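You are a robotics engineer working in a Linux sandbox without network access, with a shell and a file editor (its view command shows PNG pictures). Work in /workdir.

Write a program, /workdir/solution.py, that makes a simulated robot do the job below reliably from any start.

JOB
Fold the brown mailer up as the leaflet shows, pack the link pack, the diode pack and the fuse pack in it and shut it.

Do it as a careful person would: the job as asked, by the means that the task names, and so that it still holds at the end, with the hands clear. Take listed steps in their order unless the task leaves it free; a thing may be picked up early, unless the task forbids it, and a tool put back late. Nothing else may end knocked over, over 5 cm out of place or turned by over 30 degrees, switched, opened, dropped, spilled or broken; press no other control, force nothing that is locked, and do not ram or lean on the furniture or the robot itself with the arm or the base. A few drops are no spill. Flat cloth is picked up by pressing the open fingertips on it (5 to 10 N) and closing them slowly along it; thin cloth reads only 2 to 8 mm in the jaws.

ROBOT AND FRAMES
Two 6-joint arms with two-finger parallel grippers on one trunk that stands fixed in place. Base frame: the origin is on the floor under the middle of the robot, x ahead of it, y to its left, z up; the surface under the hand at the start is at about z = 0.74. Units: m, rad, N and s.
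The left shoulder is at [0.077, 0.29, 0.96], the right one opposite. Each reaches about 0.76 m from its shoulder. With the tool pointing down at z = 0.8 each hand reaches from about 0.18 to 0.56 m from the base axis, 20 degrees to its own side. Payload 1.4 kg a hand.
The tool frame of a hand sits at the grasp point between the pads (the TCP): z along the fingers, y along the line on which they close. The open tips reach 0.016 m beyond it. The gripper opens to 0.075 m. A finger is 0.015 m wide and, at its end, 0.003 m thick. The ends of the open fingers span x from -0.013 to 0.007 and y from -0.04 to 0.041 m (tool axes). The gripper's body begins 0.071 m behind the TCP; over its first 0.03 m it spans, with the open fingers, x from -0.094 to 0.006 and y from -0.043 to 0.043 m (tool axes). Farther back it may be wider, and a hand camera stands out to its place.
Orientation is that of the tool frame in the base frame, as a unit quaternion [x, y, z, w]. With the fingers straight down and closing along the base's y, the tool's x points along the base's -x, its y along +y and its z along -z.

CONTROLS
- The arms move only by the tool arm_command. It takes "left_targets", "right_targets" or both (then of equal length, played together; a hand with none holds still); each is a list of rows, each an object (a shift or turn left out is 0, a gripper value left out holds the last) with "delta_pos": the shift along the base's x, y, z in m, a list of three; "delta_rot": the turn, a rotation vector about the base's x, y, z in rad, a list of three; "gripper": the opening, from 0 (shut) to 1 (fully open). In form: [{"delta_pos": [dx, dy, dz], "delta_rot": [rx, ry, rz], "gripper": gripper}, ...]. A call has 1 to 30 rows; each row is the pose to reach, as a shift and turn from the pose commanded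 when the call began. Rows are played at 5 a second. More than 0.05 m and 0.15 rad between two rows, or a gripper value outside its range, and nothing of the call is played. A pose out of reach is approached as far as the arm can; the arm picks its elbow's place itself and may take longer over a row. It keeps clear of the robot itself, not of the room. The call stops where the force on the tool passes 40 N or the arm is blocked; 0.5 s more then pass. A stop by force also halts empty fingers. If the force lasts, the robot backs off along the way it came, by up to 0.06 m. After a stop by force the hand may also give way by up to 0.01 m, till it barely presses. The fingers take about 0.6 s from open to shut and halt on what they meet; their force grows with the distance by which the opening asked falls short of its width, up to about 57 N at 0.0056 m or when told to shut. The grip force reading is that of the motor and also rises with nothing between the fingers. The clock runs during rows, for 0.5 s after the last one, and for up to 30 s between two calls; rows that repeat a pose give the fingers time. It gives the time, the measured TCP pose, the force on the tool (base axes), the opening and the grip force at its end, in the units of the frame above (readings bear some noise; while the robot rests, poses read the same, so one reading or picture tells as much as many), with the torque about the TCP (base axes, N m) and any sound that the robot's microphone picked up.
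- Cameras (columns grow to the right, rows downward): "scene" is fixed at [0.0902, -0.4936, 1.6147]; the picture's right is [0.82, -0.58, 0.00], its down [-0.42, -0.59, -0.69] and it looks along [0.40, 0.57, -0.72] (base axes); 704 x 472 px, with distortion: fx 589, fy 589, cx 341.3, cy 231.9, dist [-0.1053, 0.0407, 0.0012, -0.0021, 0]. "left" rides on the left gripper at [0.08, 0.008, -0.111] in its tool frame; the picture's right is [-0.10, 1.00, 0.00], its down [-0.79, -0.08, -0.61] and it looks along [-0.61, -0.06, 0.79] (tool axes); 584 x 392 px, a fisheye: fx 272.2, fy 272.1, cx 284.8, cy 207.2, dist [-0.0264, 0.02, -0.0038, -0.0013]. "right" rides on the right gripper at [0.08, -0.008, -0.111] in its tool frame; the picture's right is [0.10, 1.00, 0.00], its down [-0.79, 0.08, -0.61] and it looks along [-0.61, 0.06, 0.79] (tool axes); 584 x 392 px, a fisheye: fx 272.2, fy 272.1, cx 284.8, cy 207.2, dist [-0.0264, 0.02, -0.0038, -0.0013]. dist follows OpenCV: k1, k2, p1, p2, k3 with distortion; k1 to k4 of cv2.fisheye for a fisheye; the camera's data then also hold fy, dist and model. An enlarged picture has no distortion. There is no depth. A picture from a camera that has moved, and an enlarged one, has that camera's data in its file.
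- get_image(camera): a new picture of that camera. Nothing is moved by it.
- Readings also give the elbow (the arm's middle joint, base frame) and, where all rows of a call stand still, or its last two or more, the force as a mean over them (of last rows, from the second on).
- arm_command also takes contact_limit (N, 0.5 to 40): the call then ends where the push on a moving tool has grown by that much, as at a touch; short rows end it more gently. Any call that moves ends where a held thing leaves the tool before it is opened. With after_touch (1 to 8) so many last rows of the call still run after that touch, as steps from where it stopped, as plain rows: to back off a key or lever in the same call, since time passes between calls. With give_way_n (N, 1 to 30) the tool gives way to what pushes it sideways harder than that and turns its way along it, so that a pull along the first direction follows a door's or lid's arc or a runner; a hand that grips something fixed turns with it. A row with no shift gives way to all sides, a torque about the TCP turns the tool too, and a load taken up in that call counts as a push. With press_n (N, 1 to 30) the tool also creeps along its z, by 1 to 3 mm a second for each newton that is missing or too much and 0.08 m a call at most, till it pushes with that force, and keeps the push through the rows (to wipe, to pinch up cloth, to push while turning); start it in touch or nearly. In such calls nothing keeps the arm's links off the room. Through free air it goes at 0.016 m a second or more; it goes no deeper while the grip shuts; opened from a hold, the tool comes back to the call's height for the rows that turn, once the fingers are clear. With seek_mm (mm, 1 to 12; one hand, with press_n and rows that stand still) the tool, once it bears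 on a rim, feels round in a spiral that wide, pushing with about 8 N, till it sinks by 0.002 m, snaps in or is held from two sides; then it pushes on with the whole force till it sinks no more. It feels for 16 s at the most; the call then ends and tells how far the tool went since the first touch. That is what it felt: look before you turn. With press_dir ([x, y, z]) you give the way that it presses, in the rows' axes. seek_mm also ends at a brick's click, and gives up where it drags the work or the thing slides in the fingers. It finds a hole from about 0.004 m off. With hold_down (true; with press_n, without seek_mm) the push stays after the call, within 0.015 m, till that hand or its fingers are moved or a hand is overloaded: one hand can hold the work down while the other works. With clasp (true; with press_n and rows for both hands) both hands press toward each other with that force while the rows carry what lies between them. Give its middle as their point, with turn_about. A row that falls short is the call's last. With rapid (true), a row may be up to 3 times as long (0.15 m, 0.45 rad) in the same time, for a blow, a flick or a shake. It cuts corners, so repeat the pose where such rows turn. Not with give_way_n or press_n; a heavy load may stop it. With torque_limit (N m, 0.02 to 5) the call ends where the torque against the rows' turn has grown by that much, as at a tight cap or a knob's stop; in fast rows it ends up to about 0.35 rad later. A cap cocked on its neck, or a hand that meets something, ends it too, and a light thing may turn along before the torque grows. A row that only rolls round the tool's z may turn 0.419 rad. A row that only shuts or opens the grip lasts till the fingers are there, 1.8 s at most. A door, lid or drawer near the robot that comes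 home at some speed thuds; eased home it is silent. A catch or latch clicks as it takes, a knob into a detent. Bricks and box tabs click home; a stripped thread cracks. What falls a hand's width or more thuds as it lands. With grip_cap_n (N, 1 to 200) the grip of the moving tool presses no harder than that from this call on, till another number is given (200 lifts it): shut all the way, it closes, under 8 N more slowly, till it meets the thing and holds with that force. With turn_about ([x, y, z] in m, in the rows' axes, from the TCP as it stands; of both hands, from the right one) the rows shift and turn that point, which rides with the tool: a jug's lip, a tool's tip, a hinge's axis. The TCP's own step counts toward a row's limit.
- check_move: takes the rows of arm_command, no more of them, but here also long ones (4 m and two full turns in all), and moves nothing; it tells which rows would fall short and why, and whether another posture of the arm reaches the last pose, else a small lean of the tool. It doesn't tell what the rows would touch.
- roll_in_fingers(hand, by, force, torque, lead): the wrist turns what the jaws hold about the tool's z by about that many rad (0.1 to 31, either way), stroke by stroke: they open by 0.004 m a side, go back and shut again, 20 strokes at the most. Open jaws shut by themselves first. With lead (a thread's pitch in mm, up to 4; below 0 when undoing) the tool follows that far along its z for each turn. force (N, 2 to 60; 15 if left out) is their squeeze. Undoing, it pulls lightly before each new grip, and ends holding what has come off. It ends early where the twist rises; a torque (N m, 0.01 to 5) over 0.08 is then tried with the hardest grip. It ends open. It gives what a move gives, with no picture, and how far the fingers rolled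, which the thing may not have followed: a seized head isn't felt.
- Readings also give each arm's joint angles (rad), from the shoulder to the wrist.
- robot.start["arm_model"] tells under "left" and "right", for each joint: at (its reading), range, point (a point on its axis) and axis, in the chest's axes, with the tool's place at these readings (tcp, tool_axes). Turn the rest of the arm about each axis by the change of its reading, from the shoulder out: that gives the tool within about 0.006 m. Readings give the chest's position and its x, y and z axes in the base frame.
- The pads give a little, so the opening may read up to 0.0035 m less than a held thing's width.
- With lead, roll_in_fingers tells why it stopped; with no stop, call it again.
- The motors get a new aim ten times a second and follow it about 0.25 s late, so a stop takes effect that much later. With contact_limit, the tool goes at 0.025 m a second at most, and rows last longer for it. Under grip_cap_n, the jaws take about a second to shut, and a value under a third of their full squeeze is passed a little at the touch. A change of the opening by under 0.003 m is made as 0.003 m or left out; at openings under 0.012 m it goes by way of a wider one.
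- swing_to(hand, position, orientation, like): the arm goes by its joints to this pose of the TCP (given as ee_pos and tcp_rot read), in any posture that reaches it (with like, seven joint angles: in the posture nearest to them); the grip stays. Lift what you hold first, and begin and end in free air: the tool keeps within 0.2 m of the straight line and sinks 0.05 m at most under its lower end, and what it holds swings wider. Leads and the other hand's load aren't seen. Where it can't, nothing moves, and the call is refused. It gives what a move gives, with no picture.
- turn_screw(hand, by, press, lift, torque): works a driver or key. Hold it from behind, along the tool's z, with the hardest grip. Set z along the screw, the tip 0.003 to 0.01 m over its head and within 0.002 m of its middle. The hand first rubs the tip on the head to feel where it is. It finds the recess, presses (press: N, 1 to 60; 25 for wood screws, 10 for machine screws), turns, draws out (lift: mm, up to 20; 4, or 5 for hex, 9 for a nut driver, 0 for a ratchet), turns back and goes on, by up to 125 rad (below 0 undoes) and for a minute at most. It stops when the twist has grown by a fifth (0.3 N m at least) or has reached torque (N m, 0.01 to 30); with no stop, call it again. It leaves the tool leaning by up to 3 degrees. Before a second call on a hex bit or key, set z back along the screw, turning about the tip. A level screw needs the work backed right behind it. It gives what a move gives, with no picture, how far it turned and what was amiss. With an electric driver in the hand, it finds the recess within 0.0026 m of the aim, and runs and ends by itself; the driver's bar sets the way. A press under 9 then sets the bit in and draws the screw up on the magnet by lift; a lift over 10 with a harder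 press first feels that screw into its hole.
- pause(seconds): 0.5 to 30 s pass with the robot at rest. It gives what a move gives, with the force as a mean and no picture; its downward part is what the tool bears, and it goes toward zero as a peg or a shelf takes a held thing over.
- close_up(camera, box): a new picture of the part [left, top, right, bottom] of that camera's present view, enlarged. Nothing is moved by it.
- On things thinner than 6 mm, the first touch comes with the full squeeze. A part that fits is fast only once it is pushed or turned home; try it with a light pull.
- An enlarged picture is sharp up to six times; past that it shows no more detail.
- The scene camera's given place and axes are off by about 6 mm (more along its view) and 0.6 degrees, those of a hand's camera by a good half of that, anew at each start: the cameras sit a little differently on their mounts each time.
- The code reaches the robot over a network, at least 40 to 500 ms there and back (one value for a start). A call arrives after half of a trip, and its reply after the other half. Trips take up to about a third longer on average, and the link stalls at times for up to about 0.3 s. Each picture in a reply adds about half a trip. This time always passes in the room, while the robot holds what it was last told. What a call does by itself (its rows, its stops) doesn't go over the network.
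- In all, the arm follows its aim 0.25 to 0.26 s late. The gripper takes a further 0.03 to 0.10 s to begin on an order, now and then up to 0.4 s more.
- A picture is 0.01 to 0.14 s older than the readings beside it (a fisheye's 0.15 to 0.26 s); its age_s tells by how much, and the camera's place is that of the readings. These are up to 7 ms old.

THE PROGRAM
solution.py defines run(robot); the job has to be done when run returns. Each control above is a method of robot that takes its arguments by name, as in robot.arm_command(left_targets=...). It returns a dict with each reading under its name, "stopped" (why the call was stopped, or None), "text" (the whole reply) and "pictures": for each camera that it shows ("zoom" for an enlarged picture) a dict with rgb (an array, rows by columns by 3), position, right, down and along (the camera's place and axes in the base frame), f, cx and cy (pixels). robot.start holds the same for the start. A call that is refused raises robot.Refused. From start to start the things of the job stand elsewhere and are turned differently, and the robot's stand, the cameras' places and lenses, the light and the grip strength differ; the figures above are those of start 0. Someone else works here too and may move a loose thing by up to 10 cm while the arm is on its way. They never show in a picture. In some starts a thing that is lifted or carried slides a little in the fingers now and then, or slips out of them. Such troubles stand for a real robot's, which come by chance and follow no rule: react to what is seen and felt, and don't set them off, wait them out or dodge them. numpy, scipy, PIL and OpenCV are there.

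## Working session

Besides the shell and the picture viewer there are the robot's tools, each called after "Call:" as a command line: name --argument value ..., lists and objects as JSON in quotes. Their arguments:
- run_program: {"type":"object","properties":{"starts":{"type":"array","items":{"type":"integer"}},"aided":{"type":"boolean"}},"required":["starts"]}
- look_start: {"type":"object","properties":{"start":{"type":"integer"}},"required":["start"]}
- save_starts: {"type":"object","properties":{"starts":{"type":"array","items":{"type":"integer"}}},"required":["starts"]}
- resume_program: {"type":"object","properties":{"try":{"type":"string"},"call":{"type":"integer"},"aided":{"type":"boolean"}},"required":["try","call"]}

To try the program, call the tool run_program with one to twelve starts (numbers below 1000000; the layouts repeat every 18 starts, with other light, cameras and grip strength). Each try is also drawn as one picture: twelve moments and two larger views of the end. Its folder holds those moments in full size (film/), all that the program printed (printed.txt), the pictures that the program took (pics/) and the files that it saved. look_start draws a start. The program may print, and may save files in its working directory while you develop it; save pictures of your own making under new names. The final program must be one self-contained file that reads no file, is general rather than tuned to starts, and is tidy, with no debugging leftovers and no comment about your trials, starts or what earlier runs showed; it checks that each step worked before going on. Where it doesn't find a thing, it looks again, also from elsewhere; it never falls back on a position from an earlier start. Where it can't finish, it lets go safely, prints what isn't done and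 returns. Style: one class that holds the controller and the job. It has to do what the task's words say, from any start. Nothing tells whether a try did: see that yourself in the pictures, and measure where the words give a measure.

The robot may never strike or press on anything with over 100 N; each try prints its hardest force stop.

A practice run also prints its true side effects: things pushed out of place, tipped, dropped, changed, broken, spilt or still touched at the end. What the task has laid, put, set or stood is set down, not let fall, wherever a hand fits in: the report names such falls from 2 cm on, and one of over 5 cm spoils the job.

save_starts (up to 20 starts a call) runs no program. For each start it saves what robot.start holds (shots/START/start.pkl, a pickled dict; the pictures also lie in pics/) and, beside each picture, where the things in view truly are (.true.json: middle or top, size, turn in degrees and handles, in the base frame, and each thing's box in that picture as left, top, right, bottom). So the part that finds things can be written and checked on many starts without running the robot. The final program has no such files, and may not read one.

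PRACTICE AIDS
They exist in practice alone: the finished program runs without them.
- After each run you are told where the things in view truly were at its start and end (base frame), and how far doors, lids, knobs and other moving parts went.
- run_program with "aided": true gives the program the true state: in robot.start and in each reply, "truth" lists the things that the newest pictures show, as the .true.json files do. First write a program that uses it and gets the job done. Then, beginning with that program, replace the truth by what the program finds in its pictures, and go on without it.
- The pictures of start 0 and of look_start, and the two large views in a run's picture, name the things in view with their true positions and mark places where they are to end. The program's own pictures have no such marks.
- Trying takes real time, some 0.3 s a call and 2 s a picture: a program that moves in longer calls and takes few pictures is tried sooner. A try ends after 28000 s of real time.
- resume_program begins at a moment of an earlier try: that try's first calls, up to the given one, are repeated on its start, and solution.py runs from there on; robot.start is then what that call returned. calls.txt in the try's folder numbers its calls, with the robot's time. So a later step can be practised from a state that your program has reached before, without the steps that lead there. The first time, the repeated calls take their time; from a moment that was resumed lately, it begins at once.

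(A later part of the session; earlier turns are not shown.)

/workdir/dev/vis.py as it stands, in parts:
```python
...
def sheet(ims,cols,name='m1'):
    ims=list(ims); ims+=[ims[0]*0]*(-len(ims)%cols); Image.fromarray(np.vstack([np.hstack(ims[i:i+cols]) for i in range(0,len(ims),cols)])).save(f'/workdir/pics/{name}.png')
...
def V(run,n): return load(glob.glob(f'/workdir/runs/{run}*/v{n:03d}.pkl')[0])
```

```bash
cd /workdir; cat dev/chain.py; ls runs/062_start3 runs/063_start3 runs/062_start12| head -150 | tr '\n' ' '
```

```text
Z=np.array([0,0,1.]); MIR=np.diag([1,-1,1,1.]); K={'left':1,'right':-1}
def real(s): return type(s.robot).__name__!='Fake'
def up(T,z): return pose([0,0,z])@T
def back(T,d): return T@pose([0,0,-d])
def sided(h,T): return T if h=='right' else MIR@T@MIR
def face(F,x,y,ang,flip=1):
    z=np.array([np.cos(ang*D),np.sin(ang*D),0]); yy=np.array([0,0,flip]); R=np.c_[np.cross(yy,z),yy,z]
    return F@pose(np.array([x,y,1.5])/1000-R@TIP,R)
def fix(s): s.B=s.boxpose()@pose([-.0012,0,0])
def here(s,h): return inv(s.B)@s.aim[h]
def soft(T,g=None,d=(0,0,1)): return [(pose(np.array(d)*z)@T,g) for z in(.012,.007,.003,0)]
def finger(w,sides=(1,-1)):
    z=np.linspace(.016,-.052,35); L=[-.052,-.035,-.01,.016]; x=np.interp(z,L,[-.085,-.05,-.027,-.005]); t=np.interp(z,L,[.026,.018,.007,.003])
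    return np.vstack([np.c_[.007+u*(x-.007),k*(w/2+v*t),z] for k in sides for u in(0,.25,.5,.75,1) for v in(0,1)])
def against(T,F,n,w=0,sides=(1,-1)):
    X=ap(inv(F[n])@T,finger(w,sides)); poly=corners(n)[:,:2].astype(np.float32)
    m=np.array([cv2.pointPolygonTest(poly*1000,(float(p[0]*1000),float(p[1]*1000)),False)>=0 for p in X])
    return pose(-F[n][:3,2]*X[m,2].max())@T
def ground(T,w=0,z=.003): return up(T,z-ap(T,finger(w))[:,2].min())
def across(p,ty,tx,at=TIP):
    R=rx(ty)@ry(-tx)@DOWN; return pose(np.array(p,float)-R@at,R)
def now(s,n): return s.truth[{'fw':'front wall','bw':'back wall','lid':'lid','tuck':'tuck flap'}.get(n) or {'l':'left ','r':'right '}[n[0]]+{'fe':'front ear','be':'back ear','ow':'outer wall','wt':'wall top','iw':'inner wall','lw':'lid wing'}[n[1:]]]['now']
def check(s,**lim):
    if real(s) and any(now(s,n)<v for n,v in lim.items()): print('CHECK FAILED',lim); raise SystemExit
def drag(s,x,y):
    X=inv(s.B)@pose([x,y,.74]); H={h:hand([0,k*.135,.003],0,10,-k*10) for h,k in K.items()}
    for h in HANDS: s.jump(h,up(H[h],.08))
    s.move(**{h:[(up(H[h],.008),0),(up(H[h],.004),0),(H[h],0,[0,0,-2]),(H[h],0,[0,0,-6])] for h in HANDS},step=.015,hold=0)
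    f={h:(X@H[h]-H[h])[:3,3] for h in HANDS}; f={h:2.4*f[h]/np.linalg.norm(f[h])-6*Z for h in HANDS}
    s.move(**{h:[(H[h],0,f[h]),(X@H[h],0,f[h]),(X@H[h],0,-6*Z),(X@H[h],0,0*Z),(up(X@H[h],.05),0)] for h in HANDS},step=.008); s.tell('dragged')
    if not real(s): s.truth['brown mailer'].update(centre=[x,y,.741],yaw=-90)
    fix(s)
def pinch(s,jobs,rho,gap=.01):
    J={}
    for h,(P,out,width,yaw,tx,ty) in jobs.items():
        P=np.array(P); out=np.array(out); J[h]=dict(P=P,out=out,axis=np.cross(out,Z),side=-np.sign(hand(P,yaw,tx,ty)[:3,1]@out),edge=P@out+width,o=(yaw,tx,ty))
    toe=lambda h,w:np.array([.001,J[h]['side']*(w/2+.001),.016])
    def G(h,a,w):
        j=J[h]; R=rod(j['axis'],a*D); return pose(j['P']-R@j['P'],R)@hand(j['P'],*j['o'],toe(h,w))
    def go(f,**kw): s.move(**{h:f(h) for h in J},**kw)
    s.travel(**{h:(up(G(h,4,.075),.04),1) for h in J}); go(lambda h:up(G(h,4,.075),.008),hold=0)
    go(lambda h:[(G(h,4,.075),1,[0,0,-2])]*2+[(G(h,4,.075),1,[0,0,-14])],step=.004,hold=0); s.tell('press',J)
    for h,j in J.items():
        if real(s): j['P'][:2]=s.tip(h,toe(h,.075))[:2]
        j['w']=min(.075,j['edge']+gap-j['P']@j['out']-.001)
    go(lambda h:[(G(h,4,J[h]['w']),J[h]['w']/.075)]*2+[(G(h,-2.5,J[h]['w']),J[h]['w']/.075,[0,0,-22])],grip_cap_n=20)
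    go(lambda h:(G(h,-2.5,J[h]['edge']-J[h]['P']@J[h]['out']),0),hold=4,grip_cap_n=10); s.tell('shut',J)
    w={h:s.r[h+'_grip_width'] for h in J}
    go(lambda h:[(G(h,a,w[h]),0) for a in np.linspace(0,rho,5)],turn=.08,hold=3); s.tell('roll',J)
    go(lambda h:[(G(h,rho,.075),1,[0,0,-10])]*3+[(G(h,30,.075),1,[0,0,0]),(up(G(h,24,.075),.006),1),(up(G(h,24,.075),.045),1)],hold=0,step=.02); s.tell('rest',J)
def hold(s,h,T,F=15,g=0):
    s.move(**{h:[(up(T,.03),g),(up(T,.008),g),(up(T,.004),g),(T,g,[0,0,-2]),(T,g,[0,0,-F])]},step=.02,hold=0,grip_cap_n=20); s.tell('hold',[h])
def unhold(s,h,more=()):
    T=here(s,h); s.move(**{h:[(T,None,[0,0,0]),up(T,.085)]+list(more)},step=.03,turn=.13,hold=0)
def frontwall(s,a0=17):
    w=.045; at=np.array([.001,w/2,.016]); g=w/.075; h='right'
    def P(a,d=0):
        tx=np.interp(a,[17,65,110],[20,20,0]); F=frames({'fw':a})['fw']
        T=hand(ap(F,[-.1215,-.062,0]),90,tx,32,at)@pose([0,0,np.interp(a,[17,30],[.012,.016])]) if a<90-tx else hand(ap(F,[-.1065,-.055,0]),90,tx,32,at)
        return pose([-d,0,0])@T
    f=lambda a:ry(a)@[0,0,1.4+.021*a]+(ry(70)@[0,0,1.5] if a<60 else 0)
    H=hand([.040,.045,.003],-90,0,-36); s.held=('fw','rfe')
    s.travel(right=(up(P(a0,.014),.06),g),left=(up(H,.06),.3)); hold(s,'left',H,F=25,g=.3)
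    s.move(right=soft(P(a0,.014),g),step=.02,hold=0)
    s.move(right=[(P(a),g,f(a)) for a in(a0,30,45,60,75,90,105,120)],step=.007,hold=0); s.tell('p120',[h]); cur=120
    for a in (137,151,151):
        F=ry(a-cur)@s.need(h)+ry(a)@[0,0,.08*(a-cur)]; F*=min(1,13/np.linalg.norm(F))
        s.move(right=(P(a),g,F),step=.006); cur=a
    s.take(s.robot.pause(seconds=10)); s.tell('held',[h])
    s.move(right=[(P(a),g,f(a)*k) for a,k in((135,.6),(120,.4),(100,.1),(75,0))]+[(up(back(P(75),.04),.01),g)],step=.015,hold=0); s.tell('free',[h]); s.ang.update(fw=88,lfe=-14,rfe=-14); s.held=()
def FW(t): return pose([-.0565,0,.345*np.sin(t*D)],ry(.7*t))@hand([0,.06,.046],-90,0,-30)
def lidgrip(h,a,g=0,x=162,y=83,ang=122): return sided(h,face(frames({'bw':a,'rlw':g})['rlw'],x,-y,ang))
def backwall(s):
    h='right'; W=lambda a,g,ang=100:lidgrip(h,a,g,178,110,ang); t=17
    T=face(frames({'bw':8,'lid':-13,'rlw':32})['rlw'],178,-112,80); T=ground(pose([-.002,-.114,0]-(ap(T,[.001,0,.016])-[.178,0,0])*[1,1,0])@T,.06,.006)
    s.held=('fw',); s.travel(right=(pose([0,-.06,.06])@T,.8)); unhold(s,'left',[(up(FW(0),.05),.6),(FW(0),.6)])
    s.move(left=(FW(0),0),hold=3,grip_cap_n=200); s.tell('grip',['left']); s.held=tuple(PANELS)
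    s.move(left=[FW(5),FW(t)],right=[pose([0,-.06,.03])@T,pose([0,-.055,.005])@T],step=.015); s.tell('lifted',['left'])
    s.move(right=T,step=.015,hold=0); s.tell('fork',[h])
    s.move(left=[FW(t*.5),FW(0)],right=[W(12,27,86),W(27,22)],step=.015); s.move(right=(W(27,22),0),hold=3,grip_cap_n=200); s.tell('grip')
    if real(s) and s.r['right_grip_width']<.0005: raise SystemExit
    H=hand([-.008,0,.003],-90,10,-16); s.ang.update(bw=20,rlw=26); s.held=('rlw',)
    s.move(left=[(FW(0),.3)]*3+[(up(FW(0),.045),.3),(up(H,.085),0)],step=.025,hold=0); hold(s,'left',H,F=16); fix(s)
    p=s.tip(h); y=1000*(-p[1]-.092)/np.cos(22*D)+92; x=121.8+1000*np.hypot(p[0]-.0565,p[2])-65.3; print('grip at',x,y)
    if not real(s): x,y=178,110
    W=lambda a,g:lidgrip(h,a,g,x,y,100); f=lambda a:ry(-a)@[-.5,0,.7+.012*a]; s.ang['bw']=80
    s.move(right=[(W(a,g),0,f(a)) for a,g in((40,20),(60,15),(80,8))]+[(W(82,7),0,[-2,0,-8])],step=.012); s.tell('a82',[h]); s.ang['rlw']=7
    s.held=('floor',); unhold(s,'left',[hand([-.04,.2,.12],-60,10,-25)]); s.held=('rlw',)
    s.move(right=(W(86,4),0,[-1.5,0,-8])); s.tell('a86',[h]); s.ang['bw']=86; s.held=(); fix(s)
def earpose(h,wall,t):
    k=K[h]; n=h[0]+wall[0]+'e'; I=lambda *v:np.interp(t,[0,45,100,140],v); F=frames({wall:87,n:t})
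    p=ap(F[n],[(.0565+.014)*(1 if wall=='bw' else -1),k*.138,0])
    T=hand(p,-k*I(90,80,76,80),I(-2,5,8,2),-k*I(35,40,42,43)) if wall=='fw' else hand(p,k*I(20,32,42,45),I(2,21,32,39),-k*I(43,42,40,38))
    return against(T,F,n),F[n][:3,2]
def ear(s,h,wall,top=140,secs=4):
    P=lambda t:earpose(h,wall,t)[0]; f=lambda t:earpose(h,wall,t)[1]*(.4+.016*t); k=K[h]; n=h[0]+wall[0]+'e'
    S=P(-36 if wall=='fw' else -24); S=[pose([-.01,k*.045,.05])@S,pose([0,k*.03,.02])@S,S]
    s.travel(**{h:(S[0],0)}); s.held=(n,); s.move(**{h:S[1:]},step=.025,hold=0)
    s.move(**{h:[(P(t),0,f(t)) for t in np.linspace(-10,top,10)]},step=.01,turn=.12,hold=int(secs*5)); s.tell('ear',[h]); s.ang[n]=80
    s.move(**{h:[(P(t),0,f(t)*u) for t,u in((120,.4),(95,0),(70,0))]+[pose([0,k*.05,.06])@P(70)]},step=.02,turn=.14,hold=0); s.tell('rest',[h]); s.held=()
def takelid(s,h,V=18):
    k=K[h]; off=lambda T,k,y,z:pose([0,k*y,z])@T
    T=lidgrip(h,86); s.travel(**{h:[(pose([-.04,0,0])@off(T,k,.06,.09),.6),off(T,k,.055,.08)]}); s.held=(h[0]+'lw','lid')
    s.move(**{h:[back(T,.02),T]},step=.025,hold=0); s.move(**{h:(T,0)},hold=3,grip_cap_n=200); s.tell('lid',[h])
    o=HANDS[h=='left']; U=here(s,o); s.held=('llw','rlw','lid')
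    s.move(**{h:(T,0,[-2,0,-V]),o:(U,0,[0,0,0])},hold=0)
    s.move(**{o:[(U,.5)]*3+[(off(U,-k,.055,.08),.5)]},step=.025,hold=0); s.tell('swap'); s.held=()
def vee(h,phi,psi,r,ty,tx,w=None,X=-.006):
    k=K[h]; c=h[0]; wt=np.interp(psi,[180,232,255,270],[12,14,44,60]); F=frames({c+'ow':phi,c+'wt':wt,c+'iw':psi-phi-wt})
    B=ap(F[c+'iw'],[X,k*(.175+r),0]); w=(.1047-k*B[1])/np.cos(ty*D) if w is None else w
    T=across(B,-k*ty,tx,np.array([.001,-k*w/2,.016])); f=F[c+'iw'][:3,2]*np.clip((psi-phi-20)/40,0,2.5)
    return T,min(1,w/.075),f+[0,-k*(3.5 if phi>=90 else 0)*min(1,(psi-170)/50),0]
def heard(s): return ' '.join(l for l in s.last['text'].split('\n') if l.startswith('heard'))
def side(s,h):
    k=K[h]; c=h[0]; tx=lambda psi:np.interp(psi,[30,80,180],[12,30,44]); X=lambda psi:np.interp(psi,[30,150],[.004,.021])
    def G(phi,psi,ty,d,out=0):
        F=frames({c+'ow':phi,c+'wt':(psi-phi-20)*.2,c+'iw':(psi-phi)*.8+4}); E=ap(F[c+'iw'],[X(psi),k*.2375,0])
        return pose([0,k*out,0])@across(E,-k*ty,tx(psi),np.array([-.004,-k*(.003+.154*d),.016-d]))
    def P(phi,psi,r,ty,w,f):
        F=frames({c+'ow':phi,c+'wt':(psi-phi-20)*.2,c+'iw':(psi-phi)*.8+4})
        T=across(ap(F[c+'iw'],[X(psi),k*(.175+r),0]),-k*ty,tx(psi),np.array([.001,-k*w/2,.016]))
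        return against(T,F,c+'iw',w,(-k,)),w/.075,F[c+'iw'][:3,2]*f+[0,-k*.5,0]
    V=lambda psi,r,ty:vee(h,90,psi,r,ty,44,X=.021)
    def W(z,g,F): T=across([.021,k*.1,z],0,44); return T,g,np.r_[-F*Z,np.cross(T[:3,:3]@[.005,0,-.087],-F*Z)]
    S=G(0,21,22,.016,.011); s.travel(**{h:(up(pose([0,-k*.005,0])@S,.05),0)}); s.held=(c+'ow',c+'wt',c+'iw'); s.move(**{h:[up(S,.015),S]},step=.015,hold=0)
    s.move(**{h:[(G(*a),0,[0,-k*1.4,.7]) for a in((0,22,23,.016),(8,38,25,.018),(22,58,28,.02))]+[P(*a) for a in((40,82,.044,32,0,1.1),(58,106,.042,34,.02,1.2))]},step=.01,hold=0); s.tell('106',[h])
    s.move(**{h:[P(*a) for a in((76,130,.042,30,.06,1.2),(88,152,.043,26,.075,1.3))]},step=.01,hold=0); s.tell('152',[h]); s.held+=(c+'fe',c+'be')
    s.move(**{h:V(175,.036,26)},step=.006,hold=2,grip_cap_n=12); s.tell('175',[h]); s.move(**{h:[V(192,.036,24),V(208,.036,22),V(220,.037,19),V(232,.038,15)]},step=.004,hold=0); s.tell('230',[h])
    lock(s,h)
def lock(s,h,free=True):
    k=K[h]; c=h[0]
    def W(z,g,F): T=across([.021,k*.1,z],0,44); return T,g,np.r_[-F*Z,np.cross(T[:3,:3]@[.005,0,-.087],-F*Z)]
    T,_,f=vee(h,90,255,.041,4,44,X=.021); s.move(**{h:(T,.22,f)},step=.006,hold=0,grip_cap_n=12); ok=''
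    for i in range(3):
        s.move(**{h:W(.026,0,0)},hold=4,grip_cap_n=12+2*i); s.tell('closed',[h])
        if real(s) and s.r[h+'_grip_width']>.022: raise SystemExit
        for F in(10,16,21):
            s.move(**{h:W(.011,0,F)},step=.006,hold=2); ok=heard(s); s.tell('p%d'%F,[h]); print(ok,s.r[h+'_contact_force'])
            if 'click' in ok: break
        if 'click' in ok or not real(s): break
    s.move(**{h:W(.008,.24,19)},hold=4); s.tell('seat',[h]); print(heard(s),s.r[h+'_contact_force'])
    if free: T=W(.012,0,0)[0]; s.move(**{h:[(T,.35,np.zeros(6)),(up(T,.02),.35),(up(T,.085),.35)]},step=.025); s.tell('free',[h])
    s.ang.update({c+'ow':90,c+'wt':90,c+'iw':90}); s.held=()
def relock(s,h):
    k=K[h]; c=h[0]; R=lambda y,z,w=.075:across([.021,k*y,z],-k*30,44,np.array([.001,-k*w/2,.016])); V=lambda psi,r,ty:vee(h,90,psi,r,ty,44,X=.021)
    s.held=(c+'ow',c+'wt',c+'iw',c+'fe',c+'be'); s.move(**{h:[(R(.115,.125),1),(R(.115,.092),1)]},step=.025,hold=0)
    s.move(**{h:[(R(.085,.083),1,[0,-k*1.,0]),(R(.055,.083),1,[0,-k*2.5,0]),(R(.072,.074,.044),.044/.075,[0,-k*3.5,0])]},step=.006,hold=2); s.tell('up',[h]); check(s,**{c+'ow':84})
    s.move(**{h:[V(208,.036,22),V(220,.037,19),V(232,.038,15)]},step=.004,hold=0,grip_cap_n=12); s.tell('230',[h]); lock(s,h)
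def frontear(s,h,top=150,secs=4):
    n=h[0]+'fe'; E=lambda t:sided(h,face(frames({'fw':86,'rfe':t})['rfe'],-96,-131,-14)); f=lambda t:frames({'fw':86,n:t})[n][:3,2]*(.4+.007*t)
    S=pose(ap(E(-8),TIP)-ap(E(32),TIP))@E(32); s.ang[n]=-12
    s.travel(**{h:(up(S,.06),.55)}); s.move(**{h:S},step=.02,hold=0); s.held=(n,)
    s.move(**{h:[(S,.2),(blend(S,E(32),.5),0),(E(32),0)]},hold=2,grip_cap_n=200); s.tell('eargrip',[h])
    s.move(**{h:[(E(t),0,f(t)) for t in np.linspace(40,top,7)]},step=.012,turn=.13,hold=int(secs*5)); s.tell('ear',[h]); s.ang[n]=85
    s.move(**{h:[(E(120),0,f(120)*.4),(E(88),0,0*Z),(E(88),.25),(E(88),.25),(up(E(88),.045),.25)]},step=.02,turn=.14,hold=0); s.tell('rest',[h]); s.held=()
def straighten(s,h,V=18,H=2.5):
    if not real(s): return
    F0=frames({'bw':now(s,'bw'),'lid':now(s,'lid')})['lid']; F1=frames({'bw':88,'lid':2})['lid']; T=here(s,h); s.B=s.B
    s.move(**{h:(F1@inv(F0)@T,0,[-H,0,-V])}); s.tell('straight',[h])

def letgo(s,h):
    k=K[h]; U=here(s,h); s.held=('llw','rlw','lid'); s.move(**{h:(U,0,np.zeros(6))},hold=0)
    s.move(**{h:[(U,.5)]*3+[(pose([0,k*.055,.08])@U,.5)]},step=.025,hold=0); s.held=()
def park(h): return hand([-.05,K[h]*.21,.14],-K[h]*20,25,-K[h]*10)
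def pack(s,h,name,Y,ty,w):
    t=s.truth[name]; c=t['centre']; k=K[h]
    Gs=[pose([c[0],c[1],.74],rz(t['yaw']+fl))@hand([.003,0,.007],0,33,0) for fl in(0,180)]; G=inv(s.B)@min(Gs,key=lambda G:ik(h,G)[1])
    via=hand([.02,k*.27,.13],0,30,-k*10); s.travel(**{h:[(via,1),(up(G,.09),1),(up(G,.04),1)]}); s.move(**{h:[up(G,.012),up(G,.005),G]},step=.02,hold=0)
    s.move(**{h:(G,0)},hold=4,grip_cap_n=22); s.tell('got',[h]); T=across([.007,Y,.0125+abs(ty)*.0004],ty,33); g=(w+.008)/.075
    s.move(**{h:up(G,.04)},step=.02,hold=0); s.travel(**{h:[up(G,.1),via,pose([-.06,k*.15-Y,.115])@T,pose([-.03,-Y*.3,.11])@T]}); s.tell('over',[h])
    s.move(**{h:[pose([-.008,-Y*.25,.075])@T,pose([0,-Y*.15,.025])@T,up(T,.008),T]},step=.02,hold=1); s.move(**{h:(T,g)},hold=2); s.tell('put',[h])
    s.move(**{h:[up(T,.02),pose([-.008,-Y*.25,.07])@T,pose([-.05,k*.03,.11])@T]},step=.025,hold=0); t=s.truth[name]; print(name,np.round(ap(inv(s.B),t['centre'])*1000),t['yaw'],t['tilt'])
def highgrip(s,h,V=12):
    k=K[h]; T=lidgrip(h,88,0,188,81,116); s.travel(**{h:[(pose([-.08,k*.09,.04])@T,.6),pose([0,k*.085,.04])@T]}); s.held=(h[0]+'lw','lid')
    s.move(**{h:[back(T,.02),T]},step=.025,hold=0); s.move(**{h:(T,0)},hold=3,grip_cap_n=200); s.move(**{h:(T,0,[0,0,-V])},hold=0); s.tell('lid',[h]); s.held=()
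def tuckpose(h,t):
    k=K[h]; F=frames({'bw':88,'tuck':t}); I=lambda *v:np.interp(t,[0,45,90,130],v)
    T=hand(ap(F['tuck'],[.2305+.044,k*.035,0]),k*I(60,50,40,30),I(-8,5,20,32),-k*I(52,45,35,28))
    return against(T,F,'tuck'),F['tuck'][:3,:3]
def sweep(s,h,pf,ff,stages,secs,tag,other=None):
    off=np.zeros(3)
    for t0,t1 in zip(stages,stages[1:]):
        ts=np.linspace(t0,t1,int(abs(t1-t0)/14)+2)[1:]; rows=[(pose(pf(t)[1]@off)@pf(t)[0],0,pf(t)[1][:,2]*ff(t)) for t in ts]
        s.move(**{h:rows},**({HANDS[h=='left']:[other(t) for t in ts]} if other else {}),step=.011,turn=.12,hold=int(secs*5) if t1==stages[-1] else 0)
        e=pf(t1)[1].T@(ap(pf(t1)[0],TIP)-s.tip(h)); off=np.clip(off+.8*e,-.015,.015)*[1,1,1]; s.tell(f'{tag}{t1}',[h]); print('   lag',np.round(e*1000))
def tuck(s,h,top=126,secs=5):
    pf=lambda t:tuckpose(h,t); P=lambda t:pf(t)[0]; ff=lambda t:np.interp(t,[0,15,45,90,130],[.6,1.9,3,3.9,4.6]); k=K[h]; S=pose([.022,0,0])@P(0); o=HANDS[k>0]; U=here(s,o); V=s.B[:3,:3].T@s.push[o]
    s.travel(**{h:[(pose([-.05,k*.12,0])@S,0),pose([0,k*.09,.01])@S]}); s.move(**{h:S},step=.025,hold=0); s.held=('tuck','llw','lid')
    sweep(s,h,pf,ff,(0,40,75,105,top,top),secs,'tuck',lambda t:(U,0,V+[np.interp(t,[0,20,60,120],[0,2,2.5,0]),0,0]))
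    s.move(**{h:[(P(t),0,pf(t)[1][:,2]*u) for t,u in((105,1.5),(80,0),(55,0))]+[pose([-.01,k*.115,.0])@P(55)]},step=.02,turn=.14,hold=0); s.tell('rest',[h]); s.ang['tuck']=70; s.held=()
def wingpose(h,g,lid=0):
    k=K[h]; n=h[0]+'lw'; I=lambda *v:np.interp(g,[0,45,90,125,160],v); F=frames({'bw':88,'lid':lid*I(0,1,.7,0,0),n:g})
    T=hand(ap(F[n],[.174,k*.136,0]),k*I(70,45,40,35,32),I(-7,10,22,40,54),-k*I(38,48,50,48,46))
    return against(T,F,n),F[n][:3,:3]
def wing(s,h,top=155,secs=3.5,lid=0):
    k=K[h]; n=h[0]+'lw'; pf=lambda t:wingpose(h,t,lid); P=lambda t:pf(t)[0]; ff=lambda t:.5+.015*t; S=pose([.018,0,0])@P(0)
    s.travel(**{h:(pose([0,k*.04,.03])@S,0)}); s.held=(n,); s.move(**{h:S},step=.025,hold=0)
    sweep(s,h,pf,ff,(0,70,125,top),secs,'wing'); s.ang[n]=90
    s.move(**{h:[(P(t),0,pf(t)[1][:,2]*u) for t,u in((130,.8),(100,0),(70,0))]+[pose([-.03,k*.05,.02])@P(70)]},step=.02,turn=.14,hold=0); s.tell('rest',[h]); s.held=()
def frontgrip(s,h,V=8):
    T=sided(h,hand([-.0565,-.062,.044],90,0,36)); s.travel(**{h:(up(T,.06),.45)}); s.held=('fw',); s.move(**{h:T},step=.02,hold=0)
    s.move(**{h:(T,0)},hold=3,grip_cap_n=200); s.move(**{h:(T,0,[0,0,-V])},hold=0); s.tell('front',[h])
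def frontfree(s,h):
    T=here(s,h); s.move(**{h:[(T,0,0*Z)]+[(T,.4)]*3+[up(T,.06)]},step=.025,hold=0); s.held=()
def vpose(h,lam,t,r,tx,w=None,ty=18,Y=.02):
    """front fingertip on the tuck at r from its crease, back fingertip on the lid"""
    k=K[h]; F=frames({'bw':88,'lid':lam,'tuck':t}); A=ap(F['tuck'],[.2305+r,k*Y,0]); T=hand(A,-k*90,tx,-k*ty); sg=np.sign(T[0,1]); y=T[:3,1]*sg; n=F['lid'][:3,2]
    fit=float(np.clip((F['lid'][:3,3]-A)@n/(y@n),.014,.075)) if y@n<0 else .075; w=fit if w is None else w
    return hand(A,-k*90,tx,-k*ty,np.array([.001,-sg*w/2,.016])),w/.075
def shut(s,h):
    k=K[h]; S,g=vpose(h,0,66,.042,-5,.06,40); s.travel(**{h:[(pose([-.05,k*.04,.03])@S,g),up(S,.015)]}); s.held=('tuck','lid'); off=np.zeros(3)
    def stage(tag,keys,gain=.8,**kw):
        nonlocal off
        s.move(**{h:[(pose(off)@T,g,-F*Z) for T,g,F in keys]},**kw); e=ap(keys[-1][0],TIP)-s.tip(h); off=np.clip(off+gain*e,-.015,.015); s.tell(tag,[h]); print('   lag',np.round(e*1000))
    def V(lam,t,r,tx,w,ty,F): return *vpose(h,lam,t,r,tx,w,ty),F
    stage('form',[V(0,80,.042,-5,.058,40,0),V(3,97,.04,-5,.054,39,1),V(6,110,.038,-5,.046,38,1.5)],step=.007,grip_cap_n=14,hold=0)
    stage('pinch',[V(9,118,.037,-5,None,37,1.5),V(13,122,.036,-5,None,36,2)],step=.006,hold=1)
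    stage('l36',[V(24,122,.036,-3,None,30,2),V(36,122,.036,5,None,24,2)],step=.009,hold=0); s.held+=('fw',)
    stage('l56',[V(46,122,.036,15,None,20,1.5),V(56,121,.036,24,None,18,1.5)],step=.009,hold=0)
    stage('l68',[V(68,118,.036,32,None,18,1.5)],step=.008,hold=0,gain=.5); s.shot('l68',(0,0,.08),.14)
    def L(lam,tx,F,r,w):
        X=frames({'bw':88,'lid':lam})['lid']; T=hand(ap(X,[.2305-r,k*.02,0]),-k*90,tx,-k*18); sg=np.sign(T[0,1])
        return hand(ap(X,[.2305-r,k*.02,0]),-k*90,tx,-k*18,np.array([.001,sg*(w/2+.0015),.016])),w/.075,F
    stage('open',[L(69,26,2,.032,.046),L(71,15,2.5,.028,.055),L(75,4,3,.026,.06)],step=.006,hold=0,gain=0)
    stage('l90',[L(83,-4,4,.025,.06),L(92,-8,6,.024,.06),L(92,-8,10,.024,.06)],step=.008,hold=2); print(heard(s)); s.take(s.robot.pause(seconds=12))
    T=here(s,h); s.move(**{h:[(T,None,0*Z),up(T,.025),up(T,.09)]},step=.02,hold=3); s.tell('shut',[h]); s.shot('shut',(0,0,.05),.14); s.take(s.robot.pause(seconds=3)); s.tell('later',[h])
runs/062_start12: calls.txt film film.png loc019.pkl loc021.pkl loc023.pkl loc024.pkl loc025.pkl loc026.pkl loc028.pkl loc029.pkl loc030.pkl loc031.pkl loc032.pkl log.txt pics printed.txt solution.py state00.pkl state01.pkl state02.pkl state03.pkl state04.pkl state05.pkl state06.pkl state07.pkl state08.pkl state09.pkl state10.pkl survey.pkl v001.pkl v002.pkl v003.pkl v004.pkl v005.pkl v006.pkl v007.pkl v008.pkl v009.pkl v010.pkl v011.pkl v012.pkl v013.pkl v014.pkl v015.pkl v016.pkl v017.pkl v018.pkl v019.pkl v020.pkl v021.pkl v022.pkl v023.pkl v024.pkl v025.pkl v026.pkl v027.pkl v028.pkl v029.pkl v030.pkl v031.pkl v032.pkl  runs/062_start3: calls.txt film film.png loc017.pkl loc019.pkl loc021.pkl loc022.pkl loc023.pkl loc024.pkl loc026.pkl loc027.pkl loc028.pkl loc029.pkl loc030.pkl log.txt pics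 printed.txt solution.py state00.pkl state01.pkl state02.pkl state03.pkl state04.pkl state05.pkl state06.pkl state07.pkl state08.pkl state09.pkl survey.pkl v001.pkl v002.pkl v003.pkl v004.pkl v005.pkl v006.pkl v007.pkl v008.pkl v009.pkl v010.pkl v011.pkl v012.pkl v013.pkl v014.pkl v015.pkl v016.pkl v017.pkl v018.pkl v019.pkl v020.pkl v021.pkl v022.pkl v023.pkl v024.pkl v025.pkl v026.pkl v027.pkl v028.pkl v029.pkl v030.pkl  runs/063_start3: calls.txt film film.png log.txt pics printed.txt solution.py v029.pkl v030.pkl v031.pkl v032.pkl v033.pkl v034.pkl v035.pkl v036.pkl v037.pkl v038.pkl 
```

```bash
cd /workdir; grep -h "LOC\|^==" runs/062_start3/log.txt runs/062_start12/log.txt | cut -c1-220
```

```text
== 0 find the blank call 0 t 0
== 1 make room call 21 t 24
== 2 bring the blank call 27 t 38
  LOC v17 [ 0.346  0.039 14.335] 0.1s off(-1,0)-0.1 
  LOC v19 [0.374 0.048 0.671] 0.1s off(-0,0)0.6 
== 3 lift the left flap call 37 t 51
  LOC v21 [0.374 0.048 1.111] 0.1s off(1,1)0.1 li=21/21
== 4 lift the right flap call 46 t 69
  LOC v22 [0.373 0.045 1.236] 0.1s off(1,0)0.0 ri=20/20
== 5 lift the front call 55 t 86
  LOC v23 [0.377 0.046 0.071] 0.1s off(1,2)0.2 
== 6 raise the front call 64 t 106
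  LOC v24 [ 0.422  0.047 -0.66 ] 0.1s off(-44,0)0.9 BAD lfe=-13/-9 rfe=-13/-8
== 7 raise the back call 77 t 142
  LOC v26 [ 0.385  0.055 -0.338] 0.1s off(-8,-3)1.6 BAD front=87/98! back=8/28! lid=10/-2! lfe=-13/-9 rfe=-13/-8 rw=22/25
  LOC v27 [0.413 0.045 5.535] 0.1s off(-35,9)-4.3 BAD back=82/104! lid=6/-9! lfe=-13/-9 rw=5/4
== 8 shift call 94 t 176
  LOC v28 [0.419 0.04  0.625] 0.1s off(-39,16)-1.4 BAD back=73/83! lid=13/6! lfe=-13/-9 li=20/17
== 9 left ears call 103 t 193
  LOC v29 [0.355 0.03  3.843] 0.1s off(-7,-0)14.4 BAD back=79/71! lid=8/13 lbe=4/77! li=20/17 rw=25/3!
  LOC v30 [3.6200e-01 2.0000e-02 2.0802e+01] 0.1s off(-36,-7)11.4 BAD back=74/81! lbe=27/77! rw=39/26!
== 0 find the blank call 0 t 0
== 1 make room call 21 t 24
== 2 bring the blank call 37 t 54
  LOC v19 [0.378 0.097 3.863] 0.1s off(-1,-0)-0.0 
  LOC v21 [ 0.382  0.061 -0.008] 0.1s off(-1,1)-0.2 
== 3 lift the left flap call 47 t 66
  LOC v23 [0.382 0.06  0.622] 0.1s off(0,1)0.2 li=22/21
== 4 lift the right flap call 56 t 84
  LOC v24 [0.38  0.056 0.929] 0.1s off(0,2)-0.1 ri=21/20
== 5 lift the front call 65 t 102
  LOC v25 [0.377 0.055 0.597] 0.1s off(1,2)-0.8 
== 6 raise the front call 74 t 121
  LOC v26 [0.421 0.056 0.746] 0.1s off(-42,1)0.1 BAD lfe=-12/-9 rfe=-12/-3!
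== 7 raise the back call 87 t 157
  LOC v28 [0.38  0.061 0.471] 0.1s off(-9,0)0.4 BAD front=87/98! back=7/28! lid=10/-2! lbe=0/-3 rw=22/24
  LOC v29 [0.406 0.054 4.894] 0.1s off(-34,10)-4.1 BAD lid=4/-1 lw=0/-3 rw=7/11
== 8 shift call 104 t 190
  LOC v30 [0.412 0.057 1.042] 0.1s off(-38,4)-3.2 BAD back=67/100! lid=18/-1! li=22/18 lw=0/-3 rw=4/10
== 9 left ears call 113 t 207
  LOC v31 [ 0.38   0.062 -3.44 ] 0.1s off(-92,-22)4.3 BAD back=39/66! lid=43/18! li=22/18
  LOC v32 [ 0.27   0.05  -1.526] 0.1s off(-0,-0)0.4 back=36/26! lid=50/46 li=22/18
== 10 take lid left call 128 t 245
```

```bash
cd /workdir; cat > /tmp/a.py <<'E'
exec(open('/workdir/dev/vis.py').read())
vs=[V('062_start3',n) for n in (24,27,29)]+[V('062_start12',n) for n in (26,29,31)]
ims=[]
for v in vs:
    ims.append(v['picture']['rgb'])
    t=np.clip(v['tint'][0]*255/1.0+40,0,255).astype(np.uint8); ims.append(np.dstack([t,t,t]))
sheet(ims,4)
E
python3 /tmp/a.py
```

```text
(no output)
```

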